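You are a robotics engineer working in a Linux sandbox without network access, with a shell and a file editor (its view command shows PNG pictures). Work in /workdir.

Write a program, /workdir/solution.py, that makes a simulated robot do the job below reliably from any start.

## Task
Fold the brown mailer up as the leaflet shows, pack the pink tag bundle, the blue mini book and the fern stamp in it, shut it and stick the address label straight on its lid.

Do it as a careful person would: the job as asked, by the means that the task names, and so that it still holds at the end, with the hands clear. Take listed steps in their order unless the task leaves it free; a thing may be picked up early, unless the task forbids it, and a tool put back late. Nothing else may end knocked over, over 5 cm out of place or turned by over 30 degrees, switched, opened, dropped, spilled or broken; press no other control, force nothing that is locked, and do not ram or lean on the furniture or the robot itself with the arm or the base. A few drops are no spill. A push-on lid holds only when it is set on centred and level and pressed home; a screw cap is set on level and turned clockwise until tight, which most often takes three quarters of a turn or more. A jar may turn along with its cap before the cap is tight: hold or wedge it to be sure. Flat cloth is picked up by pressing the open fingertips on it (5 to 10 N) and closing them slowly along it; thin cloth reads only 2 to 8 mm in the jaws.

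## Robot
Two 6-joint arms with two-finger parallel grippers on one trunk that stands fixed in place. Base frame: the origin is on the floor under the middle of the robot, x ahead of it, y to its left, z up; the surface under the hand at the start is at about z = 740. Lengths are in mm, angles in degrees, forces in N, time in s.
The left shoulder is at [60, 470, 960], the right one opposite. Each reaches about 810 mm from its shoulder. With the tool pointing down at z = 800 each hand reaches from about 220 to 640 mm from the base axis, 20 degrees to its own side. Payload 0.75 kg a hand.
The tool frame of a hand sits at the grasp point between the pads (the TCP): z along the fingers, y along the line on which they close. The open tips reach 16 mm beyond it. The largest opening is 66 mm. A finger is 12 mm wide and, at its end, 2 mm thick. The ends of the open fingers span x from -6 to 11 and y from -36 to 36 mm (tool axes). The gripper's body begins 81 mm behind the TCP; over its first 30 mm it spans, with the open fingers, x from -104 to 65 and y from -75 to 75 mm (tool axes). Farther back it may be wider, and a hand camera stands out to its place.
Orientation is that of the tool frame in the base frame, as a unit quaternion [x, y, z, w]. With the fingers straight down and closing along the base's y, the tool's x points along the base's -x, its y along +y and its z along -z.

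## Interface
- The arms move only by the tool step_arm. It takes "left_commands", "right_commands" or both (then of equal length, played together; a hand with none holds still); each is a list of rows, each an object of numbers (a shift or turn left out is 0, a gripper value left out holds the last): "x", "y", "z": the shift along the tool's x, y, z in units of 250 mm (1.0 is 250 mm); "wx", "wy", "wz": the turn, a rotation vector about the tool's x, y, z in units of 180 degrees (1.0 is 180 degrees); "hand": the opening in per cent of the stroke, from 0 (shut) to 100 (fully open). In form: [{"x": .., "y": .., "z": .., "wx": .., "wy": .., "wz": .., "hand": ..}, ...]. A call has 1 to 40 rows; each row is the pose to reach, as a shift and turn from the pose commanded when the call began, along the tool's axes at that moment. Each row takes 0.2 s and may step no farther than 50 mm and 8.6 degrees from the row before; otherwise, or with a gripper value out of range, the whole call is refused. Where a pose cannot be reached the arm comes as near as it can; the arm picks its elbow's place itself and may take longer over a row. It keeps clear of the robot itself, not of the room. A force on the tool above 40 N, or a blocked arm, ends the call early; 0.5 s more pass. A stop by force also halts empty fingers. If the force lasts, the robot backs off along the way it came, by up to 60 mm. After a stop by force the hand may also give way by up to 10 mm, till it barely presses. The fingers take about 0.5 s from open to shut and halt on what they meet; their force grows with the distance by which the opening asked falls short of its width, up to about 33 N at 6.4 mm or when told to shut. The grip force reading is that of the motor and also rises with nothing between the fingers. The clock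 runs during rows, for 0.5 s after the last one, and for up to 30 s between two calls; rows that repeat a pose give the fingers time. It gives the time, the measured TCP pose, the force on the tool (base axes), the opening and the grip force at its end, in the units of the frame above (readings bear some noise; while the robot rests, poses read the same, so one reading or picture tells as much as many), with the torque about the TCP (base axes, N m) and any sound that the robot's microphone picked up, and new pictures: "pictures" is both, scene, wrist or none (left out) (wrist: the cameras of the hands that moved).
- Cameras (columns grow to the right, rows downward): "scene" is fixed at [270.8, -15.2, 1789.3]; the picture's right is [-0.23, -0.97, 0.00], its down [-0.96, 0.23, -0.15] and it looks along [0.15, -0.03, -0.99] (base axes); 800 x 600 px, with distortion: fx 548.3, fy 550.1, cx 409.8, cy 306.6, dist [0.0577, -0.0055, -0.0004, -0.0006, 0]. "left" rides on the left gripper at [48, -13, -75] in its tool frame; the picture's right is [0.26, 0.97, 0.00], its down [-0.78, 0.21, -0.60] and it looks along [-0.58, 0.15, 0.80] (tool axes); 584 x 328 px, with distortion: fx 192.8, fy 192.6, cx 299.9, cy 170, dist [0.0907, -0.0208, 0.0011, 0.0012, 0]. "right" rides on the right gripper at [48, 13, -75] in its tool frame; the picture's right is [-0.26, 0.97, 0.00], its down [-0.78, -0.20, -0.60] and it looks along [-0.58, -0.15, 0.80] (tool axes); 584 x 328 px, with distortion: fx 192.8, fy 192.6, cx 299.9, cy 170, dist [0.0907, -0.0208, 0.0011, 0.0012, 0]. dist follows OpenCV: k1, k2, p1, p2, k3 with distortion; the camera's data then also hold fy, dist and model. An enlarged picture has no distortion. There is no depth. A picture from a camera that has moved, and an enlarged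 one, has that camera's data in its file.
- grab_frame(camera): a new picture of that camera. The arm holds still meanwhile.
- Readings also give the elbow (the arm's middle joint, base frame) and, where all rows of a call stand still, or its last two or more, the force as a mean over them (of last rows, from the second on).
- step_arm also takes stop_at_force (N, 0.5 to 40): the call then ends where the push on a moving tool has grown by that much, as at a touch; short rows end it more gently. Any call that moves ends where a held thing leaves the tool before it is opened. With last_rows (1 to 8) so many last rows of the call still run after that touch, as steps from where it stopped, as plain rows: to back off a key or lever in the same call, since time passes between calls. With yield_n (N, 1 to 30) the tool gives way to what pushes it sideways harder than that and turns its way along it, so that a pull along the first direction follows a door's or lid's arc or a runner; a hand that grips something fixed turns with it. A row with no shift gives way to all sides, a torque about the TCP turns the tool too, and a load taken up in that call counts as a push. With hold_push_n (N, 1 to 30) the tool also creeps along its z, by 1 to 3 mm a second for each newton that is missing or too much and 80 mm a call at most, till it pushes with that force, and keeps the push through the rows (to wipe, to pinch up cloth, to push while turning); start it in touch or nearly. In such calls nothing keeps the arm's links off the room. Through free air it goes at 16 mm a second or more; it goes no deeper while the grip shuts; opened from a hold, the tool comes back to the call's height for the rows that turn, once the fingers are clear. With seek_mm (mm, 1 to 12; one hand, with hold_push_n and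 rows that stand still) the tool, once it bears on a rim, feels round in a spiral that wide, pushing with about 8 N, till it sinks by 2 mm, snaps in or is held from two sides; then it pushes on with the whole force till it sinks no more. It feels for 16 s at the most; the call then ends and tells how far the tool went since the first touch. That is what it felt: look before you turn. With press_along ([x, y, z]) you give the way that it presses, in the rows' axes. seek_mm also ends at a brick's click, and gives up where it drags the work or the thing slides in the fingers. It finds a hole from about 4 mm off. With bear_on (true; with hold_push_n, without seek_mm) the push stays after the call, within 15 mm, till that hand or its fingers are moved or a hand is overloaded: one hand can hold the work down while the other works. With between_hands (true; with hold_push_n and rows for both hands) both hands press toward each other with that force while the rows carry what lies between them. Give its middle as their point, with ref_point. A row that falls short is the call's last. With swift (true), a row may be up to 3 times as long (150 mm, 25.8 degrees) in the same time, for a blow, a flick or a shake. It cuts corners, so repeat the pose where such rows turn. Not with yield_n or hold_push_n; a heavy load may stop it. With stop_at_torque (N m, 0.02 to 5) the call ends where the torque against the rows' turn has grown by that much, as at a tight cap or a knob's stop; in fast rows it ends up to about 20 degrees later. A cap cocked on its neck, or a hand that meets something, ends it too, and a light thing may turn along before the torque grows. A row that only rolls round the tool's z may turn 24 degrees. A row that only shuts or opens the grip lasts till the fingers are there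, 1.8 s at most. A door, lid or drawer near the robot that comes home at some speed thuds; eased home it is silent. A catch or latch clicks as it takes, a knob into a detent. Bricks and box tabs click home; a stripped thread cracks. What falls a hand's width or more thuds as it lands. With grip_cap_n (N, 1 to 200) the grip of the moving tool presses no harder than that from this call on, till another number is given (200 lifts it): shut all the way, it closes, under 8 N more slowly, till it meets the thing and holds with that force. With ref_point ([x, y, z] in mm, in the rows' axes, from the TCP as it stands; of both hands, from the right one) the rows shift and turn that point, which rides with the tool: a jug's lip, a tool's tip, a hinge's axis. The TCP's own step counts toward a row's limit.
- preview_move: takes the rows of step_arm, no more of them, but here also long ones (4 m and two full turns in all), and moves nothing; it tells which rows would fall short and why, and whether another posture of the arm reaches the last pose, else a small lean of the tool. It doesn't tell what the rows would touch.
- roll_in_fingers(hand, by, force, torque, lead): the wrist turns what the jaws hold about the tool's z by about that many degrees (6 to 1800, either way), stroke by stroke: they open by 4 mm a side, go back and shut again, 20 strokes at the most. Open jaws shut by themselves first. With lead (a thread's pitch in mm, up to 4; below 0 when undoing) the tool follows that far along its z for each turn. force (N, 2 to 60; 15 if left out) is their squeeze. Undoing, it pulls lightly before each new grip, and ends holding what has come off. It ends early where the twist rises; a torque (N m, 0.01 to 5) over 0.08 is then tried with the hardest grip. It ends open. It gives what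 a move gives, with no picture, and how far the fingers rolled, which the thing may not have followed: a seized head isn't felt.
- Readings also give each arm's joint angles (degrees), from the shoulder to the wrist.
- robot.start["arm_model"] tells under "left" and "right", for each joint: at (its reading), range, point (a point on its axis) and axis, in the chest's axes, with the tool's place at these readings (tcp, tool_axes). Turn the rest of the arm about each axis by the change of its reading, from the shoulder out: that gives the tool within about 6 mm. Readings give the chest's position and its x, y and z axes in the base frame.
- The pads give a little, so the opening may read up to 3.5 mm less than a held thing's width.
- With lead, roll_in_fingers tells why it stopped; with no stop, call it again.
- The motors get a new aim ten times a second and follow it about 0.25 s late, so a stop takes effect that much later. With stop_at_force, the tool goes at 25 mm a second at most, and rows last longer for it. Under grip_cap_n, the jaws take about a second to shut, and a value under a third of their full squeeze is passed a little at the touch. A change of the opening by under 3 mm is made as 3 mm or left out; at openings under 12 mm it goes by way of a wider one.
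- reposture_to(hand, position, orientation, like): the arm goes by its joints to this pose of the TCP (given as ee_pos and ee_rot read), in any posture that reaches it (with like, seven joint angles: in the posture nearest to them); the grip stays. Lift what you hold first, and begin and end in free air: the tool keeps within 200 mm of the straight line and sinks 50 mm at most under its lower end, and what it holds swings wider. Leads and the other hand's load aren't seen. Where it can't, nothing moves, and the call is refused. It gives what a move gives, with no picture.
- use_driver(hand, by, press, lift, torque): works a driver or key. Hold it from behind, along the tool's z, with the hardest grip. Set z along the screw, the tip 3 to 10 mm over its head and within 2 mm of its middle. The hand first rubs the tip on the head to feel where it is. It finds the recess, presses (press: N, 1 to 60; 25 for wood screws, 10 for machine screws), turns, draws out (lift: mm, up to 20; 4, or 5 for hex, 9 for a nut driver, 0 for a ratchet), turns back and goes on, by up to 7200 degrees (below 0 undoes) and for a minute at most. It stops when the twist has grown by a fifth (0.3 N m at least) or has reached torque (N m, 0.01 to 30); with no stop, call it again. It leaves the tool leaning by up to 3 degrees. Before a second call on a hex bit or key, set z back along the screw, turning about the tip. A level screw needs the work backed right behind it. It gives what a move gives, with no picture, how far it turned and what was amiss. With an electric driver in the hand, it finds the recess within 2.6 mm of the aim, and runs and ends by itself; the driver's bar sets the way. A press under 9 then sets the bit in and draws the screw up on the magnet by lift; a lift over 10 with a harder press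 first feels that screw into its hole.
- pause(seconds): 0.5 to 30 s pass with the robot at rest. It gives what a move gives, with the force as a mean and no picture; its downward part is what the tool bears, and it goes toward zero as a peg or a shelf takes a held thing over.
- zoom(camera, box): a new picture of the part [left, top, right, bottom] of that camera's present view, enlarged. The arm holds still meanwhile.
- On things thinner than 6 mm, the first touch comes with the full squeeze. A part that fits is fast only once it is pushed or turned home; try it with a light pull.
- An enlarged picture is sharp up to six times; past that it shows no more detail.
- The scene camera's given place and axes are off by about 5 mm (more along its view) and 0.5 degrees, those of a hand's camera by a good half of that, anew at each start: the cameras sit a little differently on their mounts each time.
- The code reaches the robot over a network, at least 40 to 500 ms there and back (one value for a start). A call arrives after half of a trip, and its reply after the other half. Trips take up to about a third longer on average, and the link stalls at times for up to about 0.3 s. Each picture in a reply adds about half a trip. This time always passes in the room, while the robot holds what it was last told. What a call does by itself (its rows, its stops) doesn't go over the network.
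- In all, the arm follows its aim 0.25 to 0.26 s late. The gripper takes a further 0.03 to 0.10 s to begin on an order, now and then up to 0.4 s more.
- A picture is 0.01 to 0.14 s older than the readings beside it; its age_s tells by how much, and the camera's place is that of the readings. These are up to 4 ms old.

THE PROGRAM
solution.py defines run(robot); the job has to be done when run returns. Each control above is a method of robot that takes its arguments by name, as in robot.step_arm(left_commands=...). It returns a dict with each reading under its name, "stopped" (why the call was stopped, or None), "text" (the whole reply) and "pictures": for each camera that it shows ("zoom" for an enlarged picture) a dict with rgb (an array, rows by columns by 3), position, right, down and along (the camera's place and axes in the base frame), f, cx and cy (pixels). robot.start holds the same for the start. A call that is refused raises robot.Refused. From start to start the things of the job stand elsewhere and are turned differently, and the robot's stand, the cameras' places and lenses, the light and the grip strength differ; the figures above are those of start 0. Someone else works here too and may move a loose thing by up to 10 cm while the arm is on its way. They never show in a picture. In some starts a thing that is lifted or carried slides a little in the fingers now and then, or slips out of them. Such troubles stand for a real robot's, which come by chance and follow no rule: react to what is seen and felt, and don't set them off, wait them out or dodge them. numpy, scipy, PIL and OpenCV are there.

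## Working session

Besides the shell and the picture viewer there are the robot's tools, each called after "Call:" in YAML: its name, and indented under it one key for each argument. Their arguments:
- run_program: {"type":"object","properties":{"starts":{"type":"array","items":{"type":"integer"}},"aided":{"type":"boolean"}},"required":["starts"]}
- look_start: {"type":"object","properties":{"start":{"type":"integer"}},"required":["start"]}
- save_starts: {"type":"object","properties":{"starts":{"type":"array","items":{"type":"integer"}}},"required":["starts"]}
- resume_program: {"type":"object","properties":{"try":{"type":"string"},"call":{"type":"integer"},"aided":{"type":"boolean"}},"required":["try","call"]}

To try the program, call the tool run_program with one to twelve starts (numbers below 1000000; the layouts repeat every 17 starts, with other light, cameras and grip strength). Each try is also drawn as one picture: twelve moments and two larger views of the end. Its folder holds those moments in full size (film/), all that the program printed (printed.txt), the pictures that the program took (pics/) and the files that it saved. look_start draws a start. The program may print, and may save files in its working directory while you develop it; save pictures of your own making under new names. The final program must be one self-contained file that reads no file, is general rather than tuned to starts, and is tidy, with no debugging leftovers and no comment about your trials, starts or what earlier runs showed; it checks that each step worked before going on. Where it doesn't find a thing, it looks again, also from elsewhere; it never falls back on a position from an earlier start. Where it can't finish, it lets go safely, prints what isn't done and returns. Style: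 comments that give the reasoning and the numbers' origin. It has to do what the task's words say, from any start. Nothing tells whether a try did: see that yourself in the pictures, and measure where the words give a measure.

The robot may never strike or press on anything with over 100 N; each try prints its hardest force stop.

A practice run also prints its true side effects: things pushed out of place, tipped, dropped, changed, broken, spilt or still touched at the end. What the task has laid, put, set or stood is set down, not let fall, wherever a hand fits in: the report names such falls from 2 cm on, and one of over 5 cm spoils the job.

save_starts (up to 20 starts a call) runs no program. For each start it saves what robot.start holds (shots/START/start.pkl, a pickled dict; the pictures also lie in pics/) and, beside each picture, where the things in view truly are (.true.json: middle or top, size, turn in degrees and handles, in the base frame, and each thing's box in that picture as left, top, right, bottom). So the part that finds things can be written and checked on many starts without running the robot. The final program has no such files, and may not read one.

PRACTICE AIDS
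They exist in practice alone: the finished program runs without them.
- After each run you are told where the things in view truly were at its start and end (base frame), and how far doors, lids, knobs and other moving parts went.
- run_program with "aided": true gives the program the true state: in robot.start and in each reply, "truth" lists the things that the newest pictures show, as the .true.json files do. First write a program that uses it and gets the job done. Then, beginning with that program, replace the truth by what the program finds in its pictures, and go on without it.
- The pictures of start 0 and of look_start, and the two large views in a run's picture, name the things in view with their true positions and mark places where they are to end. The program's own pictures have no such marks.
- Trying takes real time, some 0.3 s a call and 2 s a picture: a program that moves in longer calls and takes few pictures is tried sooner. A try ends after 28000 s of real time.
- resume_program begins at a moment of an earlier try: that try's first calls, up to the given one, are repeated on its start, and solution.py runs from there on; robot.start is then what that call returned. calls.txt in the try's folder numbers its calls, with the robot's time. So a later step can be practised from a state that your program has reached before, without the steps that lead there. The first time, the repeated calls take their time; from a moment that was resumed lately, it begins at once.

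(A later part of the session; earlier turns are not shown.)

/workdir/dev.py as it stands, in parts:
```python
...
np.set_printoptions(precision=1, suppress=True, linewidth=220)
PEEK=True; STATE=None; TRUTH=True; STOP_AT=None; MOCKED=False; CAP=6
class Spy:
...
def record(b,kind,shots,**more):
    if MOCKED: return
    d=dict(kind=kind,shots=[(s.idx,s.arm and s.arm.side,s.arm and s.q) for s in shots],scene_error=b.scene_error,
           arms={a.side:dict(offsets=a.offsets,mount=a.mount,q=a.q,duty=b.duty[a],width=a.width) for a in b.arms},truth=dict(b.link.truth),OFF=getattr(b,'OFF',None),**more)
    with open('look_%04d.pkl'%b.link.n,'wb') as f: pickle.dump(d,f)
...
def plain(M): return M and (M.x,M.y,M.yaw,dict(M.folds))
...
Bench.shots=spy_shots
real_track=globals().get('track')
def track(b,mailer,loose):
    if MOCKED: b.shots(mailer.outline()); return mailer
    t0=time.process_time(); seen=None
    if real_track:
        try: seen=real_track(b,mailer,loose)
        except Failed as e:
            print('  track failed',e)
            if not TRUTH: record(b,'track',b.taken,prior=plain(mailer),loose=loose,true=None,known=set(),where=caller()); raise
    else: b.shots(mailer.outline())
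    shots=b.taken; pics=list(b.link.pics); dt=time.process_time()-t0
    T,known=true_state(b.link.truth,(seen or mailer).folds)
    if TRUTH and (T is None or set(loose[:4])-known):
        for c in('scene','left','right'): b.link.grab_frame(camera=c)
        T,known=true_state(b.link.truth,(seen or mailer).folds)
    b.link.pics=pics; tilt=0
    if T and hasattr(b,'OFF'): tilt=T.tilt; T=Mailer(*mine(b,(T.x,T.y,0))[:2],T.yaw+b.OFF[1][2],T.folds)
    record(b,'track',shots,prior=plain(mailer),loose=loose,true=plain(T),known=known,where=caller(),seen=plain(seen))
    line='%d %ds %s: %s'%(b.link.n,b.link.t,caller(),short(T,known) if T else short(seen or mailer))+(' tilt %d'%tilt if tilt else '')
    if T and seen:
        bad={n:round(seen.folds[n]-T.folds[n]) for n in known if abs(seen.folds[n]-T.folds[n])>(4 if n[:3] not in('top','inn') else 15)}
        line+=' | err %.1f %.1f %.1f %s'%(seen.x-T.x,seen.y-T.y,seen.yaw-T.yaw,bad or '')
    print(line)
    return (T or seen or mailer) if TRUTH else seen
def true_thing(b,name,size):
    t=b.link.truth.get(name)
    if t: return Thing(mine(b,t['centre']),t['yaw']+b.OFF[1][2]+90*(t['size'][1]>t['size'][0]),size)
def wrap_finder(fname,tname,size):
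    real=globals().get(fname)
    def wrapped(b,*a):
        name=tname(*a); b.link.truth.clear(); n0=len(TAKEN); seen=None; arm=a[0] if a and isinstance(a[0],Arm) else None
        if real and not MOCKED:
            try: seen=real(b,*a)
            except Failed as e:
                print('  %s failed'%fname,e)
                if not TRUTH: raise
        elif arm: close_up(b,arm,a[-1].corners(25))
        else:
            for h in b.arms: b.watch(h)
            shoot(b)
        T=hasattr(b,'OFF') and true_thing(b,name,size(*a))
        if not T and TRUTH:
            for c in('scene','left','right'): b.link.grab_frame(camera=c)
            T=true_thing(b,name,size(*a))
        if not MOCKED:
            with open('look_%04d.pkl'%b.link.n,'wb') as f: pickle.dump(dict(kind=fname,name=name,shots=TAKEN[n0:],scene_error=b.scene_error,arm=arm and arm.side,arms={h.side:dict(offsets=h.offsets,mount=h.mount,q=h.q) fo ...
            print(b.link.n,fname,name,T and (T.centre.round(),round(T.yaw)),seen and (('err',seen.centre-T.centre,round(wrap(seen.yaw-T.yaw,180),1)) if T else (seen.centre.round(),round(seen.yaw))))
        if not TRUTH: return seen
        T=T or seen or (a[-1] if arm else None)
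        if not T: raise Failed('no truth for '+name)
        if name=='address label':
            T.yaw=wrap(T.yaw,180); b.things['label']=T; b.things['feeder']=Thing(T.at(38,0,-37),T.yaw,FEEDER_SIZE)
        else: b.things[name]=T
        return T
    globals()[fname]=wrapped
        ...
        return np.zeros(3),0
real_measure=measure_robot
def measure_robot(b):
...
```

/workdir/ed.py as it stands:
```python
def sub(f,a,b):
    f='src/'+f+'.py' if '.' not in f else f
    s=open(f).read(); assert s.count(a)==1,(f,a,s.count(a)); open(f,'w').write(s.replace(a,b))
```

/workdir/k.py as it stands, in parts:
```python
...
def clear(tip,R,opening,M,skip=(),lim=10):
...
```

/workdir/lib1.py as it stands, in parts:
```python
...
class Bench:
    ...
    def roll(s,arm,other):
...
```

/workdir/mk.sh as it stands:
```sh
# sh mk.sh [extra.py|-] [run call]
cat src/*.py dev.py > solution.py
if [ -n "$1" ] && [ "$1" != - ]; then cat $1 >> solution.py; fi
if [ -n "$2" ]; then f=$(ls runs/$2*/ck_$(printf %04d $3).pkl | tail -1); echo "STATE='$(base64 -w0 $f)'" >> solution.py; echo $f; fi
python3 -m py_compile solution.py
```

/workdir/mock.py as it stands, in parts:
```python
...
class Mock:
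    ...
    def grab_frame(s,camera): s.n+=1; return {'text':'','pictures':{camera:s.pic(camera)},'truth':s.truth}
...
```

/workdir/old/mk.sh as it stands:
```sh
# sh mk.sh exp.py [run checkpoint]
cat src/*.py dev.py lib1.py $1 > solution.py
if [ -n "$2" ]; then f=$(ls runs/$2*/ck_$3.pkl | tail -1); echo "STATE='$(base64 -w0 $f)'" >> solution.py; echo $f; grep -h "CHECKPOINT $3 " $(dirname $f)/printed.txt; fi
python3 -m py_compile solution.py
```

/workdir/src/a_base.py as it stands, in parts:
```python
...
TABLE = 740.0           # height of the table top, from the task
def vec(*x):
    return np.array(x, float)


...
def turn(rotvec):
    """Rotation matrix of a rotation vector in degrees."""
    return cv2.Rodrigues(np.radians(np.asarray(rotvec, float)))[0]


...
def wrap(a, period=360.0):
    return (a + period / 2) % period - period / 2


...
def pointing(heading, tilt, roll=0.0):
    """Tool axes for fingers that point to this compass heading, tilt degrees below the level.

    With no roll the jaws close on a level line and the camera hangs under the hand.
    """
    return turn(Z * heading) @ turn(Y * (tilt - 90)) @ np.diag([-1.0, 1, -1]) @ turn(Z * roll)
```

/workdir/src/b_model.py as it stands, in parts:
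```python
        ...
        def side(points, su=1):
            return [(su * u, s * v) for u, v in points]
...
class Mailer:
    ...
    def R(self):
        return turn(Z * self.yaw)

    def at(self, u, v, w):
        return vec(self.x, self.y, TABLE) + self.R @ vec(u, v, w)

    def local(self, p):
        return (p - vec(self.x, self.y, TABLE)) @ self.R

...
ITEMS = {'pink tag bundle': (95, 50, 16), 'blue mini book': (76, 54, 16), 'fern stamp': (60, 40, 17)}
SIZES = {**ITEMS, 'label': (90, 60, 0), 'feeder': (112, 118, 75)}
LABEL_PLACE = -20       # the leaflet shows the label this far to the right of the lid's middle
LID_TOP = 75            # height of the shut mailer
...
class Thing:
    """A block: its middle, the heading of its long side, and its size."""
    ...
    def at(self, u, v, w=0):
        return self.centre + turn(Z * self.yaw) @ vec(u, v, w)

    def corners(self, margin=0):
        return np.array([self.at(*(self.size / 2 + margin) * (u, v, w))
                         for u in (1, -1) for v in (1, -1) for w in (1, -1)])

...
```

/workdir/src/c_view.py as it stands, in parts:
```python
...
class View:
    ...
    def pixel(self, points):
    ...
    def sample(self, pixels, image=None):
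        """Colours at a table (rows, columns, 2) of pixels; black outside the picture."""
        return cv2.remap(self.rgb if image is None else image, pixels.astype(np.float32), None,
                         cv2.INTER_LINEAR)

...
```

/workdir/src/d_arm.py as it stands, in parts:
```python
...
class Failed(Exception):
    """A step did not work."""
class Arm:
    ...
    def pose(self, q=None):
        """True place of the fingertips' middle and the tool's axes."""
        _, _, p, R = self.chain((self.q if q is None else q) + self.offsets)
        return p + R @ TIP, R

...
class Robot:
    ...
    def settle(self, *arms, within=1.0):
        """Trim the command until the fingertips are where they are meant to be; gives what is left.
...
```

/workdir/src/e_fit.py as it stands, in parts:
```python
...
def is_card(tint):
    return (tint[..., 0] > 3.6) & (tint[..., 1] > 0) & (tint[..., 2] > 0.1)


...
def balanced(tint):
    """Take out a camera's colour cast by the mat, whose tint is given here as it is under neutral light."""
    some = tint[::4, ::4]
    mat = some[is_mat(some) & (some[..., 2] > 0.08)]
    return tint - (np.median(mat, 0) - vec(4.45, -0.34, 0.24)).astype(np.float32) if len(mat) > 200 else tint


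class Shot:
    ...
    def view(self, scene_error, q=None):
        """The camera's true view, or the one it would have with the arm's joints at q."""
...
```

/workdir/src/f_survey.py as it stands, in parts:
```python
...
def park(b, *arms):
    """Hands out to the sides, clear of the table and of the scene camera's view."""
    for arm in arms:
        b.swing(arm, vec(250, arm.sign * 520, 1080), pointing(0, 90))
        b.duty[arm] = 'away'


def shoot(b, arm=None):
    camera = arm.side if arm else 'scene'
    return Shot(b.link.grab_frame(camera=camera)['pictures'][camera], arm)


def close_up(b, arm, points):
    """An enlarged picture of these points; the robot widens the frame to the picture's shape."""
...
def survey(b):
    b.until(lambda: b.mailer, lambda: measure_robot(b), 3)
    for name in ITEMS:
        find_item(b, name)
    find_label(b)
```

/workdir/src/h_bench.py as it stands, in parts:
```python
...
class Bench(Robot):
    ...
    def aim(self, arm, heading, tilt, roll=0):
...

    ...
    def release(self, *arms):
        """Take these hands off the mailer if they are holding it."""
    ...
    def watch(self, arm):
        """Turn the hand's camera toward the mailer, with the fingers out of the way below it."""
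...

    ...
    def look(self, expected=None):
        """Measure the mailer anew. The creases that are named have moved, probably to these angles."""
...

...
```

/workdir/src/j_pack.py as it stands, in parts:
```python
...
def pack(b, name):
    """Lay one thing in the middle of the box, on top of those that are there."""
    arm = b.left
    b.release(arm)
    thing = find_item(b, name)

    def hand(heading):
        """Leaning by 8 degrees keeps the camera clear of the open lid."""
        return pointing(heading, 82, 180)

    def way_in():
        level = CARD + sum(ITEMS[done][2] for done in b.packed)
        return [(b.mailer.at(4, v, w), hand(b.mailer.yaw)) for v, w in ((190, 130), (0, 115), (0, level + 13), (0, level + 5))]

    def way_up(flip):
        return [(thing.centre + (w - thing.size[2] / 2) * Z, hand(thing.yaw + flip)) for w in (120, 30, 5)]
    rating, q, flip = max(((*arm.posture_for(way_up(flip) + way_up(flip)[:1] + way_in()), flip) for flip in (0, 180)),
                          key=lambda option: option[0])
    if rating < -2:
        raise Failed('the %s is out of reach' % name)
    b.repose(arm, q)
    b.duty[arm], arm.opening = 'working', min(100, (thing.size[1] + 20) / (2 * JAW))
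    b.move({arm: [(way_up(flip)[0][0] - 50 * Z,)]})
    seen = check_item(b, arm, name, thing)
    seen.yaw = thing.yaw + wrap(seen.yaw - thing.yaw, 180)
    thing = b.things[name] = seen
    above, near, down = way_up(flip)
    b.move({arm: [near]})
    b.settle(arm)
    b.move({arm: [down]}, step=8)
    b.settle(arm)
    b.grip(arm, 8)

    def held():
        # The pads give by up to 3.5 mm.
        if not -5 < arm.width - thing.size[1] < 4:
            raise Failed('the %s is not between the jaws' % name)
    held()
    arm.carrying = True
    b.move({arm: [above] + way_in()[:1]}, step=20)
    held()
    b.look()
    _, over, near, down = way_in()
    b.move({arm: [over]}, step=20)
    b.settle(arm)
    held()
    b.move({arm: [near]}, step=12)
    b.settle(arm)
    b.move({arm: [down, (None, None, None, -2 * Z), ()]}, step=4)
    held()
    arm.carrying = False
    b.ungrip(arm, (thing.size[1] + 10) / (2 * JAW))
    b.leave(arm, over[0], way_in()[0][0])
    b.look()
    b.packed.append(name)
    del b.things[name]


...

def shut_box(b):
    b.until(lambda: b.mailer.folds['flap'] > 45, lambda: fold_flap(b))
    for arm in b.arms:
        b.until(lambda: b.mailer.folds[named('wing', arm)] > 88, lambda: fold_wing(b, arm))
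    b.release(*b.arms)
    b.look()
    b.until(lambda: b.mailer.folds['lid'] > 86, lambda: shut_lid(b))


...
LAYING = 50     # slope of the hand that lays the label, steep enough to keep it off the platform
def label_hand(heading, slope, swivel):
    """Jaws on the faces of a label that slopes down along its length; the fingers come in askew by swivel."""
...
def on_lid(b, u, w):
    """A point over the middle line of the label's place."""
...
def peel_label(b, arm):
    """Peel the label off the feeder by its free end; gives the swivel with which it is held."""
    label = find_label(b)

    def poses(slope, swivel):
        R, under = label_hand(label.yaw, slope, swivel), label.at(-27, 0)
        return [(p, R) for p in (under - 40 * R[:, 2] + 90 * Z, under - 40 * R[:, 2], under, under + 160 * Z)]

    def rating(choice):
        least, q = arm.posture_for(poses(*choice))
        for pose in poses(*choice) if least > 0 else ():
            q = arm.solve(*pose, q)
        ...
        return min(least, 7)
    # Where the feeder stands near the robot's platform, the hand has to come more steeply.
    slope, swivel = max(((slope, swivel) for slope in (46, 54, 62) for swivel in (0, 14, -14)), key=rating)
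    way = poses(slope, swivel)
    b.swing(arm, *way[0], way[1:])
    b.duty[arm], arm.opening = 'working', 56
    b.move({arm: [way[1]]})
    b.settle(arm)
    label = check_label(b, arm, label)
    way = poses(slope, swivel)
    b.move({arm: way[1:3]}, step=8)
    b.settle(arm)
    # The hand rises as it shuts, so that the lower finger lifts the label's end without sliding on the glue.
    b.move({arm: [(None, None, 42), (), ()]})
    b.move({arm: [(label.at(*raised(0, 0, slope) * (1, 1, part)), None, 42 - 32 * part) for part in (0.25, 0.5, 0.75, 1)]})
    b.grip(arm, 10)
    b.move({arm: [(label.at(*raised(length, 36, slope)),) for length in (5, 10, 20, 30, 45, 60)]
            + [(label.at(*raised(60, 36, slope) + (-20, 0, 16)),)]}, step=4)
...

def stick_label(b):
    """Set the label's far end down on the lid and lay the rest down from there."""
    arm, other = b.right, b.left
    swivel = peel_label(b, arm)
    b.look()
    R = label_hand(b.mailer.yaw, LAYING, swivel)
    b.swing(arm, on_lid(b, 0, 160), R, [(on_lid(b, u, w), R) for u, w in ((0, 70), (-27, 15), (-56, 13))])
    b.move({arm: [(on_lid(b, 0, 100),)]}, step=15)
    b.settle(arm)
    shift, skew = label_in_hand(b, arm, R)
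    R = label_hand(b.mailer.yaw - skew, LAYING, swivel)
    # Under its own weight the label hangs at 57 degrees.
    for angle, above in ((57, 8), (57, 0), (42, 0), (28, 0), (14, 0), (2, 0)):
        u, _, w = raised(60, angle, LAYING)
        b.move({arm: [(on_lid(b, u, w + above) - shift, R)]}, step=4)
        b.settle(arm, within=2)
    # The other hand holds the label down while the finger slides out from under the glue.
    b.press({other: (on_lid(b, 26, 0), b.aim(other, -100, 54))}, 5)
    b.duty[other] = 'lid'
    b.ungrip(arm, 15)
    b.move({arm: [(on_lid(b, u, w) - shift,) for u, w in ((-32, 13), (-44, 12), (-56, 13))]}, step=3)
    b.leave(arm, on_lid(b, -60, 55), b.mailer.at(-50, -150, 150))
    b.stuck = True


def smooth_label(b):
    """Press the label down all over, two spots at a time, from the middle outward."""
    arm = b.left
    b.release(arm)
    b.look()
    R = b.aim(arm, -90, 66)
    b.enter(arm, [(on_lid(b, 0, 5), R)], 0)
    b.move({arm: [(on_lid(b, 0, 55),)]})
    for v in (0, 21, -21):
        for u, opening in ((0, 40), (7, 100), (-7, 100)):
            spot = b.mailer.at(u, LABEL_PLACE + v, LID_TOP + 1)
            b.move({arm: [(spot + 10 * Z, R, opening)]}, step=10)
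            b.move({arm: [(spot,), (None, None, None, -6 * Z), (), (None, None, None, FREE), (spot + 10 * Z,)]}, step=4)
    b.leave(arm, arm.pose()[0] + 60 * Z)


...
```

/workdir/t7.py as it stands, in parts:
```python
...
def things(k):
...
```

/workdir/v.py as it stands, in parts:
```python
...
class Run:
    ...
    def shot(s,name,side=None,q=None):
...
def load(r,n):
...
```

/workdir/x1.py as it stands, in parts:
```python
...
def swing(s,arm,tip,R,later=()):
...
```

View /workdir/view/g.png

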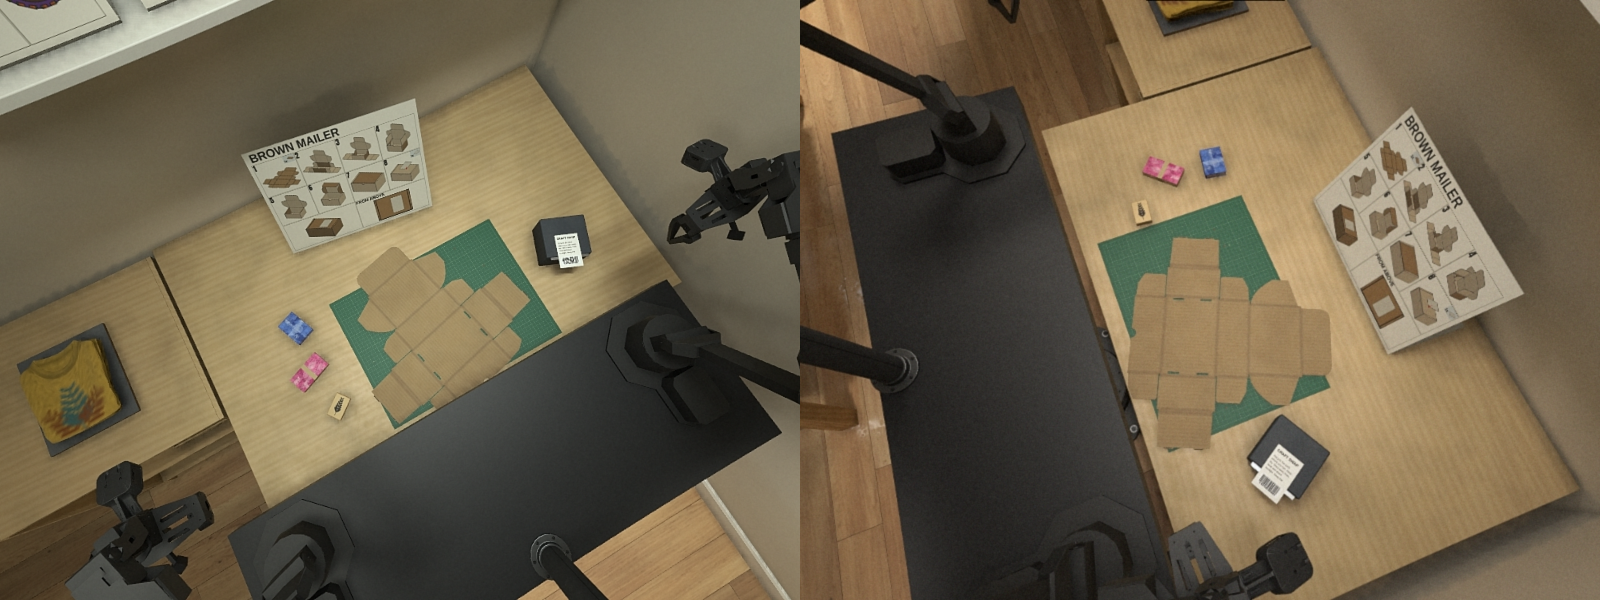

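```bash
cd /workdir && export OMP_NUM_THREADS=1; PYTHONPATH=. python3 - <<'E'
from ed import sub
sub('src/g_things.py','''        contrast = (cv2.blur(turned[..., 0], (width, length)) - around[..., 0]).min(0)
        steps = [np.minimum(1, np.abs(cv2.blur(np.gradient(turned[..., 2:], axis=axis), size)).sum(-1) / 0.08)
                 for axis, size in enumerate(((wide, 1), (1, long)))]
        outline = four_sides(*steps, *np.divide(SIZES[name][:2], cell)).mean(0)
        score = np.tanh(3 * contrast) * around[..., 1].min(0) * outline * near
''','''        contrast = np.maximum(0, cv2.blur(turned[..., 0], (width, length)) - around[..., 0].max(0))
        steps = four_sides(*[np.abs(cv2.blur(np.gradient(turned[..., 2:], axis=axis), size)).sum(-1)
                             for axis, size in enumerate(((wide, 1), (1, long)))], *np.divide(SIZES[name][:2], cell))
        score = contrast / (contrast + 0.2) * (steps / (steps + 0.04)).mean(0) * around[..., 1].min(0) ** 6 * near
''')
E
python3 /tmp/t.py 0 > /tmp/a.txt & python3 /tmp/t.py 1 > /tmp/b.txt; wait; sort -n /tmp/a.txt /tmp/b.txt
cat > ev2.py <<'E'
exec(open('v.py').read())
cv2.setNumThreads(1)
for dn in sorted(sum((glob.glob('runs/'+a) for a in sys.argv[1:]),[])):
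    r=Run(dn[5:])
    for f in r.looks:
        d=pickle.load(open(f,'rb'))
        if d['kind'] not in('check_item','check_label'): continue
        d=load(r,int(f[-8:-4])); s=d['S'][0]; t=d['truth'][d['name']]; name=d['name'].replace('address ','')
        c,off=r.OFF; p=turn(Z*off[2])@(vec(*t['centre'])-c)+c+vec(off[0],off[1],SIZES[name][2]/2); yaw=t['yaw']+off[2]+90*(name=='label')
        t0=time.time(); sc,sh,y=recognise(s,s.view(r.se),name,p,turn(Z*yaw),25,0.7,np.arange(-12,12.1,1)); print(dn,name,round(sc,2),sh,y,round(time.time()-t0,2))
E
python3 ev2.py '060*' '061*'
```

```text
 0 055 | 0.61    2    1  -1 (0.06) | 0.69    3   -1  -1 (0.00) | 0.52    3    3   0 (0.10) | 0.70   -3    0  -1 (0.18) 3.3s
 2 055 | 0.61    2    3   0 (0.12) | 0.67    1    4  -2 (0.00) | 0.51    2    4   0 (0.13) | 0.71   -1    2   1 (0.20) 3.2s
 4 061 | 0.57   -2   -6   3 (0.05) | 0.63   -3   -5   1 (0.00) | 0.44    2   -7  -1 (0.40) | 0.70    4   -3   0 (0.13) 3.2s
 7 061 | 0.62    4    5  -1 (0.13) | 0.68    6    5   1 (0.00) | 0.54    7    5  -1 (0.12) | 0.72    0   -0   1 (0.09) 3.2s
 9 055 | 0.60  -14   -7   1 (0.10) | 0.66  -17   -7   1 (0.00) | 0.42  -13   -3  -2 (0.38) | 0.67  -15   -3   0 (0.14) 3.2s
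11 055 | 0.61    6    9  -3 (0.10) | 0.66    6    8  -1 (0.00) | 0.54    7   10   0 (0.10) | 0.71    3    5   1 (0.27) 3.2s
13 061 | 0.56    0   -3   1 (0.04) | 0.65   -1   -3   0 (0.00) | 0.41    3   -2  -1 (0.08) | 0.59    4   -6  -3 (0.07) 3.4s
14 061 | 0.60    5  -23   4 (0.10) | 0.68    5  -23   0 (0.00) | 0.49    4  -24  -1 (0.14) | 0.67   13  -29  -1 (0.14) 3.3s
runs/060_start2 pink tag bundle 0.63 [0. 0. 0.] 0.0 0.14
runs/060_start2 blue mini book 0.68 [-0.7  0.   0. ] 0.0 0.13
runs/060_start2 fern stamp 0.34 [4.2 0.  0. ] 0.0 0.14
runs/060_start2 label 0.66 [-1.4  0.7  0. ] -2.0 0.14
runs/061_start13 label 0.71 [ 1.4 -1.4  0. ] 0.0 0.14
runs/061_start14 label 0.69 [ 2.8 -0.7  0. ] -1.0 0.14
runs/061_start4 label 0.74 [-2.1  1.4  0. ] 0.0 0.14
runs/061_start7 label 0.7 [ 4.2 -0.7  0. ] 0.0 0.14
```

```bash
cd /workdir && export OMP_NUM_THREADS=1; cat > src/g_things.py <<'E'


# ---------------------------------------------------------------- finding the other things
def marking(tint, name, cell):
    """What sets a thing off, as a value for each cell; the size of that mark; and what has to lie round it."""
    light, red, green = np.moveaxis(tint, -1, 0)
    if name == 'fern stamp':
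        # Its wood is like the table's. The black fern lies within 44 by 20 mm, with bare wood all round.
        bare = light > cv2.dilate(light, np.ones((int(16 / cell) | 1,) * 2)) - 0.4
        return -3 * light, (44, 20), bare & is_card(tint)
    value = {'pink tag bundle': np.clip((red - green - 0.2) / 0.15, 0, 1),
             'blue mini book': np.clip((-red / 2 - green - 0.15) / 0.15, 0, 1),
             'label': light - red - 1.3 * green}[name]
    return value, SIZES[name][:2], np.ones_like(light)


def four_sides(ends, flanks, length, width):
    """For a rectangle about each cell, the values at the middles of its two ends and its two flanks."""
    return np.array([np.roll(layer, way * round(size / 2), axis)
                     for axis, (layer, size) in enumerate(((ends, length), (flanks, width))) for way in (1, -1)])


def recognise(shot, view, name, origin, R, reach, cell, yaws):
    """Search a plane, given by a point and its axes, for a thing's mark within its outline.

    Gives the best score, from 0 to 1, the place in the plane and the turn.
    """
    count = int((reach + 65) / cell)
    span = cell * np.arange(-count, count + 1)
    tint = view.sample(view.pixel(origin + span[:, None, None] * R[:, 0] + span[:, None] * R[:, 1]), balanced(shot.tint))
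    value, mark, ground = marking(tint, name, cell)
    plan = np.dstack([value, ground, tint[..., 0], tint[..., 2]])
    length, width, rim, long, wide = (int(x / cell) | 1 for x in (*mark, 6, *SIZES[name][:2]))
    near = np.hypot(span[:, None], span) < reach
    best = (-np.inf,)
    for yaw in yaws:
        turned = cv2.warpAffine(plan, cv2.getRotationMatrix2D((count, count), -float(yaw), 1), plan.shape[:2])
        around = four_sides(cv2.blur(turned[..., :2], (width, rim)), cv2.blur(turned[..., :2], (rim, length)),
                            length + rim, width + rim)
        contrast = np.maximum(0, cv2.blur(turned[..., 0], (width, length)) - around[..., 0].max(0))
        steps = four_sides(*[np.abs(cv2.blur(np.gradient(turned[..., 2:], axis=axis), size)).sum(-1)
                             for axis, size in enumerate(((wide, 1), (1, long)))], *np.divide(SIZES[name][:2], cell))
        score = contrast / (contrast + 0.2) * (steps / (steps + 0.03 * cell)).mean(0) * around[..., 1].prod(0) ** 2 * near
        row, col = np.unravel_index(score.argmax(), score.shape)
        if score[row, col] > best[0]:
            best = score[row, col], turn(Z * yaw) @ vec(span[row], span[col], 0), yaw
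    return best
E
python3 /tmp/t.py 0 > /tmp/a.txt & python3 /tmp/t.py 1 > /tmp/b.txt; wait; sort -n /tmp/a.txt /tmp/b.txt; python3 ev2.py '060*' '061*'
```

```text
 0 055 | 0.57    2    1  -1 (0.05) | 0.65    3   -1  -1 (0.00) | 0.49    3    3   0 (0.07) | 0.67   -3    0  -1 (0.14) 3.1s
 2 055 | 0.56    2    3   0 (0.09) | 0.63    1    4  -2 (0.00) | 0.46    2    4   0 (0.12) | 0.68   -1    2   1 (0.17) 3.1s
 4 061 | 0.51   -2   -6   3 (0.04) | 0.58   -5   -5   1 (0.00) | 0.37   -1   -4  -1 (0.10) | 0.66    4   -3   0 (0.10) 3.1s
 7 061 | 0.57    4    5  -1 (0.11) | 0.64    6    5   1 (0.00) | 0.52    5    6  -1 (0.08) | 0.68    0   -0   1 (0.13) 3.1s
 9 055 | 0.55  -14   -7   1 (0.08) | 0.61  -17   -7   1 (0.00) | 0.37  -14   -4   2 (0.09) | 0.63  -15   -3   0 (0.12) 3.1s
11 055 | 0.55    6    9  -3 (0.07) | 0.62    6    8  -1 (0.00) | 0.51    7   10   0 (0.06) | 0.68    3    5   1 (0.24) 3.0s
13 061 | 0.51    0   -3   1 (0.03) | 0.60   -1   -3   0 (0.00) | 0.37    1   -1  -1 (0.06) | 0.55    4   -6  -3 (0.06) 3.0s
14 061 | 0.55    5  -21   0 (0.08) | 0.63    5  -23   0 (0.00) | 0.45    4  -24  -1 (0.13) | 0.63   13  -29  -1 (0.12) 3.0s
runs/060_start2 pink tag bundle 0.7 [0. 0. 0.] 0.0 0.12
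runs/060_start2 blue mini book 0.73 [-0.7  0.   0. ] 0.0 0.12
runs/060_start2 fern stamp 0.49 [1.4 0.  0. ] 0.0 0.12
runs/060_start2 label 0.72 [-1.4  0.7  0. ] -2.0 0.12
runs/061_start13 label 0.74 [ 1.4 -1.4  0. ] 0.0 0.12
runs/061_start14 label 0.73 [2.8 0.  0. ] 1.0 0.12
runs/061_start4 label 0.77 [-2.1  1.4  0. ] 0.0 0.12
runs/061_start7 label 0.74 [ 4.2 -0.7  0. ] 0.0 0.13
```

```bash
cd /workdir && export OMP_NUM_THREADS=1; cat >> src/g_things.py <<'E'


def spot_thing(b, shot, name, guess, reach, cell, yaws):
    """The thing within reach of a guess at its place, with its top at the same height; None if it is not there."""
    score, shift, yaw = recognise(shot, shot.view(b.scene_error), name, guess.at(0, 0, guess.size[2] / 2),
                                  turn(Z * guess.yaw), reach, cell, yaws)
    return Thing(guess.at(*shift), guess.yaw + yaw, guess.size) if score > CONVINCING else None


def inspect(b, arm, name, thing):
    """Measure a thing whose place is roughly known."""
    return spot_thing(b, close_up(b, arm, thing.corners(25)), name, thing, 30, 0.7, range(-20, 21))


def find(b, name):
    """Search the side of the table where a thing belongs: with the scene camera, then with the hand's from above."""
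    arm, height = (b.left, SIZES[name][2] / 2) if name in ITEMS else (b.right, SIZES['feeder'][2])
    area = Thing((430, arm.sign * 270, TABLE + height), 0, SIZES[name])

    def search(shot):
        return spot_thing(b, shot, name, area, 340, 1.5, range(-90, 90, 3))
    park(b, arm)
    thing = search(close_up(b, None, area.centre + 300 * np.array([X, Y, -X, -Y])))
    for x, y in ((330, 340), (460, 340), (330, 120)):
        if not thing:
            b.swing(arm, vec(x, arm.sign * y, TABLE + 300), pointing(0, 80, 180))
            thing = search(shoot(b, arm))
    if not thing:
        raise Failed('the %s is not in sight' % name)
    b.things[name] = thing
    if name == 'label':
        b.things['feeder'] = Thing(thing.at(38, 0, -height / 2), thing.yaw, SIZES['feeder'])
    return thing
E
PYTHONPATH=. python3 - <<'E'
from ed import sub
sub('src/g_things.py','''def marking(''','''CONVINCING = 0.28       # a thing in plain view scores 0.4 to 0.75, a look-alike up to 0.2


def marking(''')
sub('src/f_survey.py','''    for name in ITEMS:
        find_item(b, name)
    find_label(b)
''','''    for name in (*ITEMS, 'label'):
        find(b, name)
''')
sub('src/j_pack.py','''    thing = find_item(b, name)
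''','''    thing = find(b, name)
    if np.all(np.abs(b.mailer.local(thing.centre)[:2]) < (55, 80)):
        # It slipped out of the fingers over the box.
        return b.packed.append(name)
''')
sub('src/j_pack.py','''    seen = check_item(b, arm, name, thing)
    seen.yaw = thing.yaw + wrap(seen.yaw - thing.yaw, 180)
    thing = b.things[name] = seen
''','''    thing = inspect(b, arm, name, thing)
    if not thing:
        raise Failed('the %s has moved' % name)
''')
sub('src/j_pack.py','''    b.look()
    b.packed.append(name)
    del b.things[name]
''','''    b.packed.append(name)
''')
sub('src/j_pack.py','''def shut_box(b):
''','''def shut_box(b):
    b.look()
''')
sub('src/j_pack.py',"    label = find_label(b)\n","    label = find(b, 'label')\n")
sub('src/j_pack.py','''    label = check_label(b, arm, label)
''','''    label = inspect(b, arm, 'label', label)
    if not label:
        raise Failed('the label has moved')
''')
sub('src/j_pack.py','''def stick_label(b):
''','''def label_in_hand(b, arm, swivel):
    """Show the label to the other hand's camera; gives how far it has slid along and across, and its true swivel."""
    other, heading = b.other(arm), 65
    b.swing(arm, on_lid(b, 0, 140) - 110 * Y, label_hand(heading, LAYING, swivel))
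    b.watch(other)
    b.settle(arm)
    # The label sags by 5 degrees, and its middle is 33 mm beyond the fingertips.
    (tip, R), plane = arm.pose(), turn(Z * heading) @ turn(Y * (LAYING + 5))
    middle = tip + 33 * plane[:, 0]
    shot = close_up(b, other, middle + 70 * np.array([X, Z, -X, -Z]))
    score, shift, skew = recognise(shot, shot.view(None), 'label', middle, plane, 20, 0.7, range(-25, 26))
    if score > CONVINCING:
        return turn(-skew * Z) @ (33 * X + shift) - 33 * X, swivel - skew * np.sign(R[2, 1])
    if arm.width < 0.25:
        raise Failed('the label is not in the hand')
    return np.zeros(3), swivel


def stick_label(b):
''')
sub('src/j_pack.py','''    swivel = peel_label(b, arm)
    b.look()
    R = label_hand(b.mailer.yaw, LAYING, swivel)
''','''    swivel = peel_label(b, arm)
    b.look()
    slid, swivel = label_in_hand(b, arm, swivel)
    R, shift = label_hand(b.mailer.yaw, LAYING, swivel), b.mailer.R @ turn(Y * LAYING) @ slid
''')
sub('src/j_pack.py','''    b.settle(arm)
    shift, skew = label_in_hand(b, arm, R)
    R = label_hand(b.mailer.yaw - skew, LAYING, swivel)
''','')
sub('src/j_pack.py','''    b.release(arm)
    b.look()
    R = b.aim(arm, -90, 66)
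''','''    b.release(arm)
    b.look()
    meant = Thing(on_lid(b, 0, 0), b.mailer.yaw, SIZES['label'])
    label = inspect(b, None, 'label', meant) or inspect(b, arm, 'label', meant)
    if not label:
        raise Failed('the label is not in its place on the lid')
    print('The label lies %.0f degrees off straight.' % abs(label.yaw - meant.yaw))
    R = b.aim(arm, -90, 66)
''')
sub('src/j_pack.py',"spot = b.mailer.at(u, LABEL_PLACE + v, LID_TOP + 1)","spot = label.at(u, v, 1)")
s=open('dev.py').read()
i,j=s.index('def wrap_finder'),s.index('real_measure=')
s=s[:i]+'''def truth_of(b,name):
    T=hasattr(b,'OFF') and true_thing(b,name.replace('label','address label'),SIZES[name])
    if T and name=='label': T.yaw=wrap(T.yaw,180)
    return T or None
real_rec=recognise; LAST=[None]
def recognise(*a):
    LAST[0]=(1,np.zeros(3),0) if MOCKED else real_rec(*a); return LAST[0]
real_spot=spot_thing
def spot_thing(b,shot,name,guess,reach,*a):
    if MOCKED:
        b.link.grab_frame(camera='scene'); T=truth_of(b,name); T.yaw=guess.yaw+wrap(T.yaw-guess.yaw,180); return guess if b.stuck else T
    seen=real_spot(b,shot,name,guess,reach,*a); T=truth_of(b,name)
    record(b,'spot',[shot],name=name,guess=(guess.centre,guess.yaw),reach=reach,mailer=plain(b.mailer))
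    print(b.link.n,'spot',name,shot.arm and shot.arm.side[0],'%.2f'%LAST[0][0],seen and (seen.centre.round(),round(seen.yaw)),seen and T and ('err',(seen.centre-T.centre).round(),round(wrap(seen.yaw-T.yaw,180))))
    return seen
real_lih=label_in_hand
def label_in_hand(b,arm,swivel):
    out=real_lih(b,arm,swivel); print(b.link.n,'label in hand',LAST[0],out,'width',arm.width); return out
'''+s[j:]
s=s.replace("TRUTH=True;","TRUTH=False;").replace("PEEK=True;","PEEK=False;")
s=s.replace("""real_track=globals().get('track')
""","""real_track=globals().get('track'); real_follow=follow; QS=[]
def follow(*a):
    out=real_follow(*a); QS.append(round(float(out[1]),2)); return out
""").replace("t0=time.process_time(); seen=None","t0=time.process_time(); seen=None; QS.clear()").replace("""    print(line)
""","""    print(line,'q',*QS)
""")
s=s.replace("(4 if n[:3] not in('top','inn') else 15)","(1.9 if n in('front','back') and T.folds[n]>50 else 4 if n[:3] not in('top','inn') else 25)")
open('dev.py','w').write(s)
E
cat x1.py; sh mk.sh x1.py; time python3 mock.py 0 4 9 11 16 2>&1 | grep -v '^     \|^  from\|^slide\|roll_strip\|raise_back\|bend_back'
```

```text
real_swing=Robot.swing
def swing(s,arm,tip,R,later=()):
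    rating,q=arm.posture_for([(tip,R),*later])
    if rating<3:
        print('rating',round(rating,1),arm.side,caller(),short(s.mailer) if s.mailer else '')
        if rating<0:
          for q in arm.postures(tip,R):
            print('  from',q.round())
            for k in range(len(later)):
                r=arm.room(q,later[:k+1]); qq=q
                for p in later[:k+1]:
                    for part in (.25,.5,.75,1):
                        a,Ra=arm.pose(qq); qq2=arm.solve(a+(p[0]-a)*part,turn(turn_of(p[1]@Ra.T)*part)@Ra,qq)
                        if qq2 is None: break
                        qq=qq2
                print('    ',k,round(r),qq.round())
    return real_swing(s,arm,tip,R,later)
Robot.swing=swing
real_slide=Bench.slide
def slide(s,g):
    print('slide',caller(),g.x,g.y); real_slide(s,g)
Bench.slide=slide
real_plan=Robot.plan
def plan(s,*a):
    try: return real_plan(s,*a)
    except Failed as e: print(e); raise
Robot.plan=plan
real_curl=curl_strip
def curl_strip(b,arm):
    real_curl(b,arm); b.mailer.folds['front']=84 if arm.sign>0 else 91; b.mailer.folds['back']=82 if arm.sign>0 else 92
CRASH ^^^^^^^^^^^^^^^^^^^^^^^^^^^^^^^^^^^^
  File "solution.py", line 2064, in g
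    r=f(**k); s.n+=1; s.t=r.get('t',s.t)
  File "/workdir/mock.py", line 87, in reposture_to
    s.land(s.arms[hand],vec(*position),Rot.from_quat(orientation).as_matrix(),np.array(like)[JOINTS]); s.t+=2.5; return s.reply()
    ~~~~~~^^^^^^^^^^^^^^^^^^^^^^^^^^^^^^^^^^^^^^^^^^^^^^^^^^^^^^^^^^^^^^^^^^^^^^^^^^^^^^^^^^^^^^^^^^^
  File "/workdir/mock.py", line 56, in land
    L=Thing(lab['centre'],wrap(lab['yaw']+90,180),LABEL_SIZE); F=Thing(L.at(38,0),L.yaw,FEEDER_SIZE); Q=np.vstack([P,p+R@TIP]); Q=Q[Q[:,2]<820]
NameError: name 'LABEL_SIZE' is not defined. Did you mean: 'LABEL_PLACE'?


start 0 t 0 calls 1
CRASH ^^^^^^^^^^^^^^^^^^^^^^^^^^^^^^^^^^^^
  File "solution.py", line 2064, in g
    r=f(**k); s.n+=1; s.t=r.get('t',s.t)
  File "/workdir/mock.py", line 87, in reposture_to
    s.land(s.arms[hand],vec(*position),Rot.from_quat(orientation).as_matrix(),np.array(like)[JOINTS]); s.t+=2.5; return s.reply()
    ~~~~~~^^^^^^^^^^^^^^^^^^^^^^^^^^^^^^^^^^^^^^^^^^^^^^^^^^^^^^^^^^^^^^^^^^^^^^^^^^^^^^^^^^^^^^^^^^^
  File "/workdir/mock.py", line 56, in land
    L=Thing(lab['centre'],wrap(lab['yaw']+90,180),LABEL_SIZE); F=Thing(L.at(38,0),L.yaw,FEEDER_SIZE); Q=np.vstack([P,p+R@TIP]); Q=Q[Q[:,2]<820]
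NameError: name 'LABEL_SIZE' is not defined. Did you mean: 'LABEL_PLACE'?


start 4 t 0 calls 1
CRASH ^^^^^^^^^^^^^^^^^^^^^^^^^^^^^^^^^^^^
  File "solution.py", line 2064, in g
    r=f(**k); s.n+=1; s.t=r.get('t',s.t)
  File "/workdir/mock.py", line 87, in reposture_to
    s.land(s.arms[hand],vec(*position),Rot.from_quat(orientation).as_matrix(),np.array(like)[JOINTS]); s.t+=2.5; return s.reply()
    ~~~~~~^^^^^^^^^^^^^^^^^^^^^^^^^^^^^^^^^^^^^^^^^^^^^^^^^^^^^^^^^^^^^^^^^^^^^^^^^^^^^^^^^^^^^^^^^^^
  File "/workdir/mock.py", line 56, in land
    L=Thing(lab['centre'],wrap(lab['yaw']+90,180),LABEL_SIZE); F=Thing(L.at(38,0),L.yaw,FEEDER_SIZE); Q=np.vstack([P,p+R@TIP]); Q=Q[Q[:,2]<820]
NameError: name 'LABEL_SIZE' is not defined. Did you mean: 'LABEL_PLACE'?


start 9 t 0 calls 1
CRASH ^^^^^^^^^^^^^^^^^^^^^^^^^^^^^^^^^^^^
  File "solution.py", line 2064, in g
    r=f(**k); s.n+=1; s.t=r.get('t',s.t)
  File "/workdir/mock.py", line 87, in reposture_to
    s.land(s.arms[hand],vec(*position),Rot.from_quat(orientation).as_matrix(),np.array(like)[JOINTS]); s.t+=2.5; return s.reply()
    ~~~~~~^^^^^^^^^^^^^^^^^^^^^^^^^^^^^^^^^^^^^^^^^^^^^^^^^^^^^^^^^^^^^^^^^^^^^^^^^^^^^^^^^^^^^^^^^^^
  File "/workdir/mock.py", line 56, in land
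    L=Thing(lab['centre'],wrap(lab['yaw']+90,180),LABEL_SIZE); F=Thing(L.at(38,0),L.yaw,FEEDER_SIZE); Q=np.vstack([P,p+R@TIP]); Q=Q[Q[:,2]<820]
NameError: name 'LABEL_SIZE' is not defined. Did you mean: 'LABEL_PLACE'?


start 11 t 0 calls 1
CRASH ^^^^^^^^^^^^^^^^^^^^^^^^^^^^^^^^^^^^
  File "solution.py", line 2064, in g
    r=f(**k); s.n+=1; s.t=r.get('t',s.t)
  File "/workdir/mock.py", line 87, in reposture_to
    s.land(s.arms[hand],vec(*position),Rot.from_quat(orientation).as_matrix(),np.array(like)[JOINTS]); s.t+=2.5; return s.reply()
    ~~~~~~^^^^^^^^^^^^^^^^^^^^^^^^^^^^^^^^^^^^^^^^^^^^^^^^^^^^^^^^^^^^^^^^^^^^^^^^^^^^^^^^^^^^^^^^^^^
  File "/workdir/mock.py", line 56, in land
    L=Thing(lab['centre'],wrap(lab['yaw']+90,180),LABEL_SIZE); F=Thing(L.at(38,0),L.yaw,FEEDER_SIZE); Q=np.vstack([P,p+R@TIP]); Q=Q[Q[:,2]<820]
NameError: name 'LABEL_SIZE' is not defined. Did you mean: 'LABEL_PLACE'?


start 16 t 0 calls 1
real	0m0.534s
user	0m0.466s
sys	0m0.044s
```

```bash
cd /workdir && cat mock.py; cat p.sh g.py
```

```text
"""kinematic stand-in: python3 mock.py start  (runs solution.py; checks row limits, reach; renders a crude picture)"""
import sys,pickle,json,copy,numpy as np,cv2
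G={'__name__':'__main__'}; exec(compile(open('solution.py').read(),'solution.py','exec'),G); globals().update({k:v for k,v in G.items() if k[0]!='_'})
class Refused(Exception): pass
G['STIFFNESS']*=1e6; G['MOCKED']=True
def hand_pts(w):
    P=[]
    for z in (-81,-111): P+=[(x,y,z) for x in(-22,22) for y in(-75,-37,0,37,75)]+[(x,y,z) for x in(-104,-60,65) for y in(-28,28)]
    P+=[(x,y,-200) for x in(-35,35) for y in(-35,35)]
    for sg in(1,-1): P+=[(x,sg*(w/2+y),z) for x,y,z in((-17,25,-46),(36,25,-46),(-10,14,-15),(22,14,-15))]
    return np.array(P,float)
WARN={}
def warn(k,v,n):
    if k not in WARN or n>WARN[k]+3: print('MOCK call',n,G['caller'](),k,v)
    WARN[k]=n
class Mock:
    Refused=Refused
    def __init__(s,k):
        s.start=pickle.load(open(f'shots/{k}/start.pkl','rb')); T=json.load(open(f'shots/{k}/pics/000_scene.true.json'))
        if isinstance(T,dict): T=[v for v in T.values() if isinstance(v,list)][0]
        for c in('left','right'): T+=json.load(open(f'shots/{k}/pics/000_{c}.true.json'))['things']
        s.start['truth']=s.truth=T; s.things={t['name']:t for t in T}; s.t=0; s.n=0; s.n0=0
        s.arms={h:Arm(h,s.start) for h in('left','right')}; s.mount={}
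        for h,a in s.arms.items():
            a.w=66; p=s.start['pictures'][h]; tcp,R=a.tool
            s.mount[h]=(R.T@(p['position']-tcp),R.T@np.column_stack([p['right'],p['down'],p['along']])); a.aim=a.q
    def adopt(s,bot,more):
        for a in bot.arms:
            b=s.arms[a.side]; b.q=a.q.copy(); b.told=a.told; b.aim=b.solve(a.told[0]+a.told[1]@TIP,a.told[1],a.q)
        s.n0=bot.link.n
        if 'M' in more: s.M=more['M']
    def pic(s,c):
        p=dict(s.start['pictures'][c])
        if c!='scene':
            a=s.arms[c]; tcp,R=a.chain(a.q)[2:]; p['position']=tcp+R@s.mount[c][0]; p['right'],p['down'],p['along']=(R@s.mount[c][1]).T
        return p
    def reply(s,cams=()):
        r={'t':round(s.t,1),'stopped':None,'text':'t: 0','pictures':{c:s.pic(c) for c in cams},'truth':s.truth}; s.n+=1
        for h,a in s.arms.items():
            p,R=a.chain(a.q)[2:]
            r.update({h+'_ee_pos':p,h+'_ee_rot':Rot.from_matrix(R).as_quat(),h+'_joint angles':np.insert(a.q,2,0),h+'_gripper_width':a.w,h+'_contact_force':[0,0,0],h+'_grasp_force':0,h+'_mean force':[0,0,0]})
        return r
    def land(s,a,p,R,like):
        q=a.solve(p+R@TIP,R,like)
        if q is None or a.margin(q)<-3: raise Refused('unreachable %s %s'%(a.side,p))
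        if np.abs(q-a.aim).max()>25 and like is a.aim: print('MOCK: joint jump',a.side,(q-a.aim).round())
        P=p+hand_pts(a.w)@R.T; n=s.n+s.n0+1
        if abs(q[4])<9: warn(a.side+' singular',q.round(),n)
        if a.margin(q)<4: warn(a.side+' limit',q.round(),n)
        m=(P[:,0]<190)&(P[:,2]<840)
        if m.any(): warn(a.side+' platform',P[m][0].round(),n)
        if P[:-16,2].min()<762: warn(a.side+' low',P[P[:,2].argmin()].round(),n)
        a.P=P
        lab=s.things.get('address label')
        if lab:
            L=Thing(lab['centre'],wrap(lab['yaw']+90,180),LABEL_SIZE); F=Thing(L.at(38,0),L.yaw,FEEDER_SIZE); Q=np.vstack([P,p+R@TIP]); Q=Q[Q[:,2]<820]
            if len(Q) and F.gap(Q)<5: warn(a.side+' feeder',round(F.gap(Q)),n)
        for nm in ITEMS:
            t=s.things.get(nm); Q=np.vstack([P]+[p+R@(TIP+sg*a.w/2*Y) for sg in(1,-1)]); Q=Q[Q[:,2]<762]
            if t and len(Q) and s.floor(a)<20 and Thing(t['centre'],t['yaw'],t['size']).gap(Q)<8: warn(a.side+' '+nm,round(Thing(t['centre'],t['yaw'],t['size']).gap(Q)),n)
        for o in s.arms.values():
            if o is not a and hasattr(o,'P') and np.linalg.norm(P[:,None]-o.P,axis=2).min()<13: warn('hands near',np.linalg.norm(P[:,None]-o.P,axis=2).min().round(),n)
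        d=q-a.aim; a.way=np.where(abs(d)>1e-3,np.sign(d),a.way); a.aim=q; a.told=(p,R); sag,band=a.lag(q); a.q=np.clip(a.q,q+sag-band,q+sag+band)
    def floor(s,a):
        f=sys._getframe()
        while f:
            n=f.f_code.co_name
            if n=='pack': return f.f_locals['thing'].size[1]
            if n in('fold_wing','roll_strip'): return 9
            f=f.f_back
        return 2.2
    def step_arm(s,pictures=None,**k):
        for h,a in s.arms.items():
            rows=k.get(h+'_commands')
            if not rows: continue
            assert 1<=len(rows)<=40; p0,R0=a.told
            for r in rows:
                p=p0+R0@vec(r['x'],r['y'],r['z'])*250; R=R0@turn(vec(r['wx'],r['wy'],r['wz'])*180)
                if np.linalg.norm(p-a.told[0])>50 or np.linalg.norm(turn_of(R@a.told[1].T))>8.6: raise Refused('row too long %s %s'%(p-a.told[0],turn_of(R@a.told[1].T)))
                s.land(a,p,R,a.aim); a.w=max(r['hand']*.66,s.floor(a))
            n=len(rows)
        s.t+=0.2*n+0.7
        s.pinches=getattr(s,'pinches',0)+(k.get('grip_cap_n')==30)
        if k.get('grip_cap_n')==30 and s.pinches%3==0: return {**s.reply(),'text':'heard: click, click'}
        return s.reply([h for h in s.arms if k.get(h+'_commands')]*(pictures in('wrist','both'))+['scene']*(pictures in('scene','both')))
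    def reposture_to(s,hand,position,orientation,like):
        s.land(s.arms[hand],vec(*position),Rot.from_quat(orientation).as_matrix(),np.array(like)[JOINTS]); s.t+=2.5; return s.reply()
    def pause(s,seconds): s.t+=seconds; return s.reply()
    def preview_move(s,**k): return {'text':'ok'}
    def grab_frame(s,camera): s.n+=1; return {'text':'','pictures':{camera:s.pic(camera)},'truth':s.truth}
    def zoom(s,camera,box): s.n+=1; return {'text':'','pictures':{'zoom':s.pic(camera)},'truth':s.truth}
if __name__=='__main__':
    for k in sys.argv[1:]:
        m=Mock(int(k)); G['MOCK']=m; import os; os.makedirs('/tmp/mock',exist_ok=True); os.chdir('/tmp/mock'); G['run'](m); os.chdir('/workdir'); print('start',k,'t',round(m.t),'calls',m.n)
d=$(ls -d runs/${1}* | tail -1); echo $d; grep -v '^$' $d/printed.txt | cut -c1-${2:-260}
# usage: g.py run pattern cols scale [start [end [step]]]
import sys,glob
from util import *
run=sorted(glob.glob('runs/'+(sys.argv[1] if sys.argv[1]!='last' else '')+'*'))[-1]
fs=sorted(glob.glob(f'{run}/pics/{sys.argv[2]}.png'))
a=[int(x) for x in sys.argv[5:]]+[None]*3
fs=fs[a[0]:a[1]:a[2]]
print(run,len(fs))
grid(fs,int(sys.argv[3]),'view/g.png',float(sys.argv[4]))
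```

```bash
cd /workdir && export OMP_NUM_THREADS=1; sed -i "s/LABEL_SIZE/SIZES['label']/; s/FEEDER_SIZE/SIZES['feeder']/" mock.py; cat > mk_mock.sh <<'E'
export OMP_NUM_THREADS=1; sh mk.sh x1.py; python3 mock.py "$@" 2>&1 | grep -v '^     \|^  from\|^slide\|roll_strip\|raise_back\|bend_back\|^$'; sh mk.sh
E
time sh mk_mock.sh 0 4 9 11 16
```

```text
MOCK call 659 move<move<peel_label right feeder 3
label style 14 tilt 46
668 label in hand (1, array([0., 0., 0.]), 0) (array([0., 0., 0.]), np.float64(14.0)) width 2.2
The label lies 0 degrees off straight.
The mailer is folded, packed, shut and labelled.
start 0 t 1355 calls 713
label style 0 tilt 46
682 label in hand (1, array([0., 0., 0.]), 0) (array([0., 0., 0.]), np.float64(0.0)) width 2.2
The label lies 0 degrees off straight.
The mailer is folded, packed, shut and labelled.
start 4 t 1383 calls 727
label style 0 tilt 46
668 label in hand (1, array([0., 0., 0.]), 0) (array([0., 0., 0.]), np.float64(0.0)) width 2.2
The label lies 0 degrees off straight.
The mailer is folded, packed, shut and labelled.
start 9 t 1370 calls 713
MOCK call 672 move<move<peel_label right feeder 4
label style 0 tilt 46
681 label in hand (1, array([0., 0., 0.]), 0) (array([0., 0., 0.]), np.float64(0.0)) width 2.2
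The label lies 0 degrees off straight.
The mailer is folded, packed, shut and labelled.
start 11 t 1383 calls 726
MOCK: joint jump right [ -0.   6.   2.  28.   1. -30.]
label style 0 tilt 46
682 label in hand (1, array([0., 0., 0.]), 0) (array([0., 0., 0.]), np.float64(0.0)) width 2.2
The label lies 0 degrees off straight.
The mailer is folded, packed, shut and labelled.
start 16 t 1381 calls 727
real	0m58.023s
user	0m57.582s
sys	0m0.426s
```

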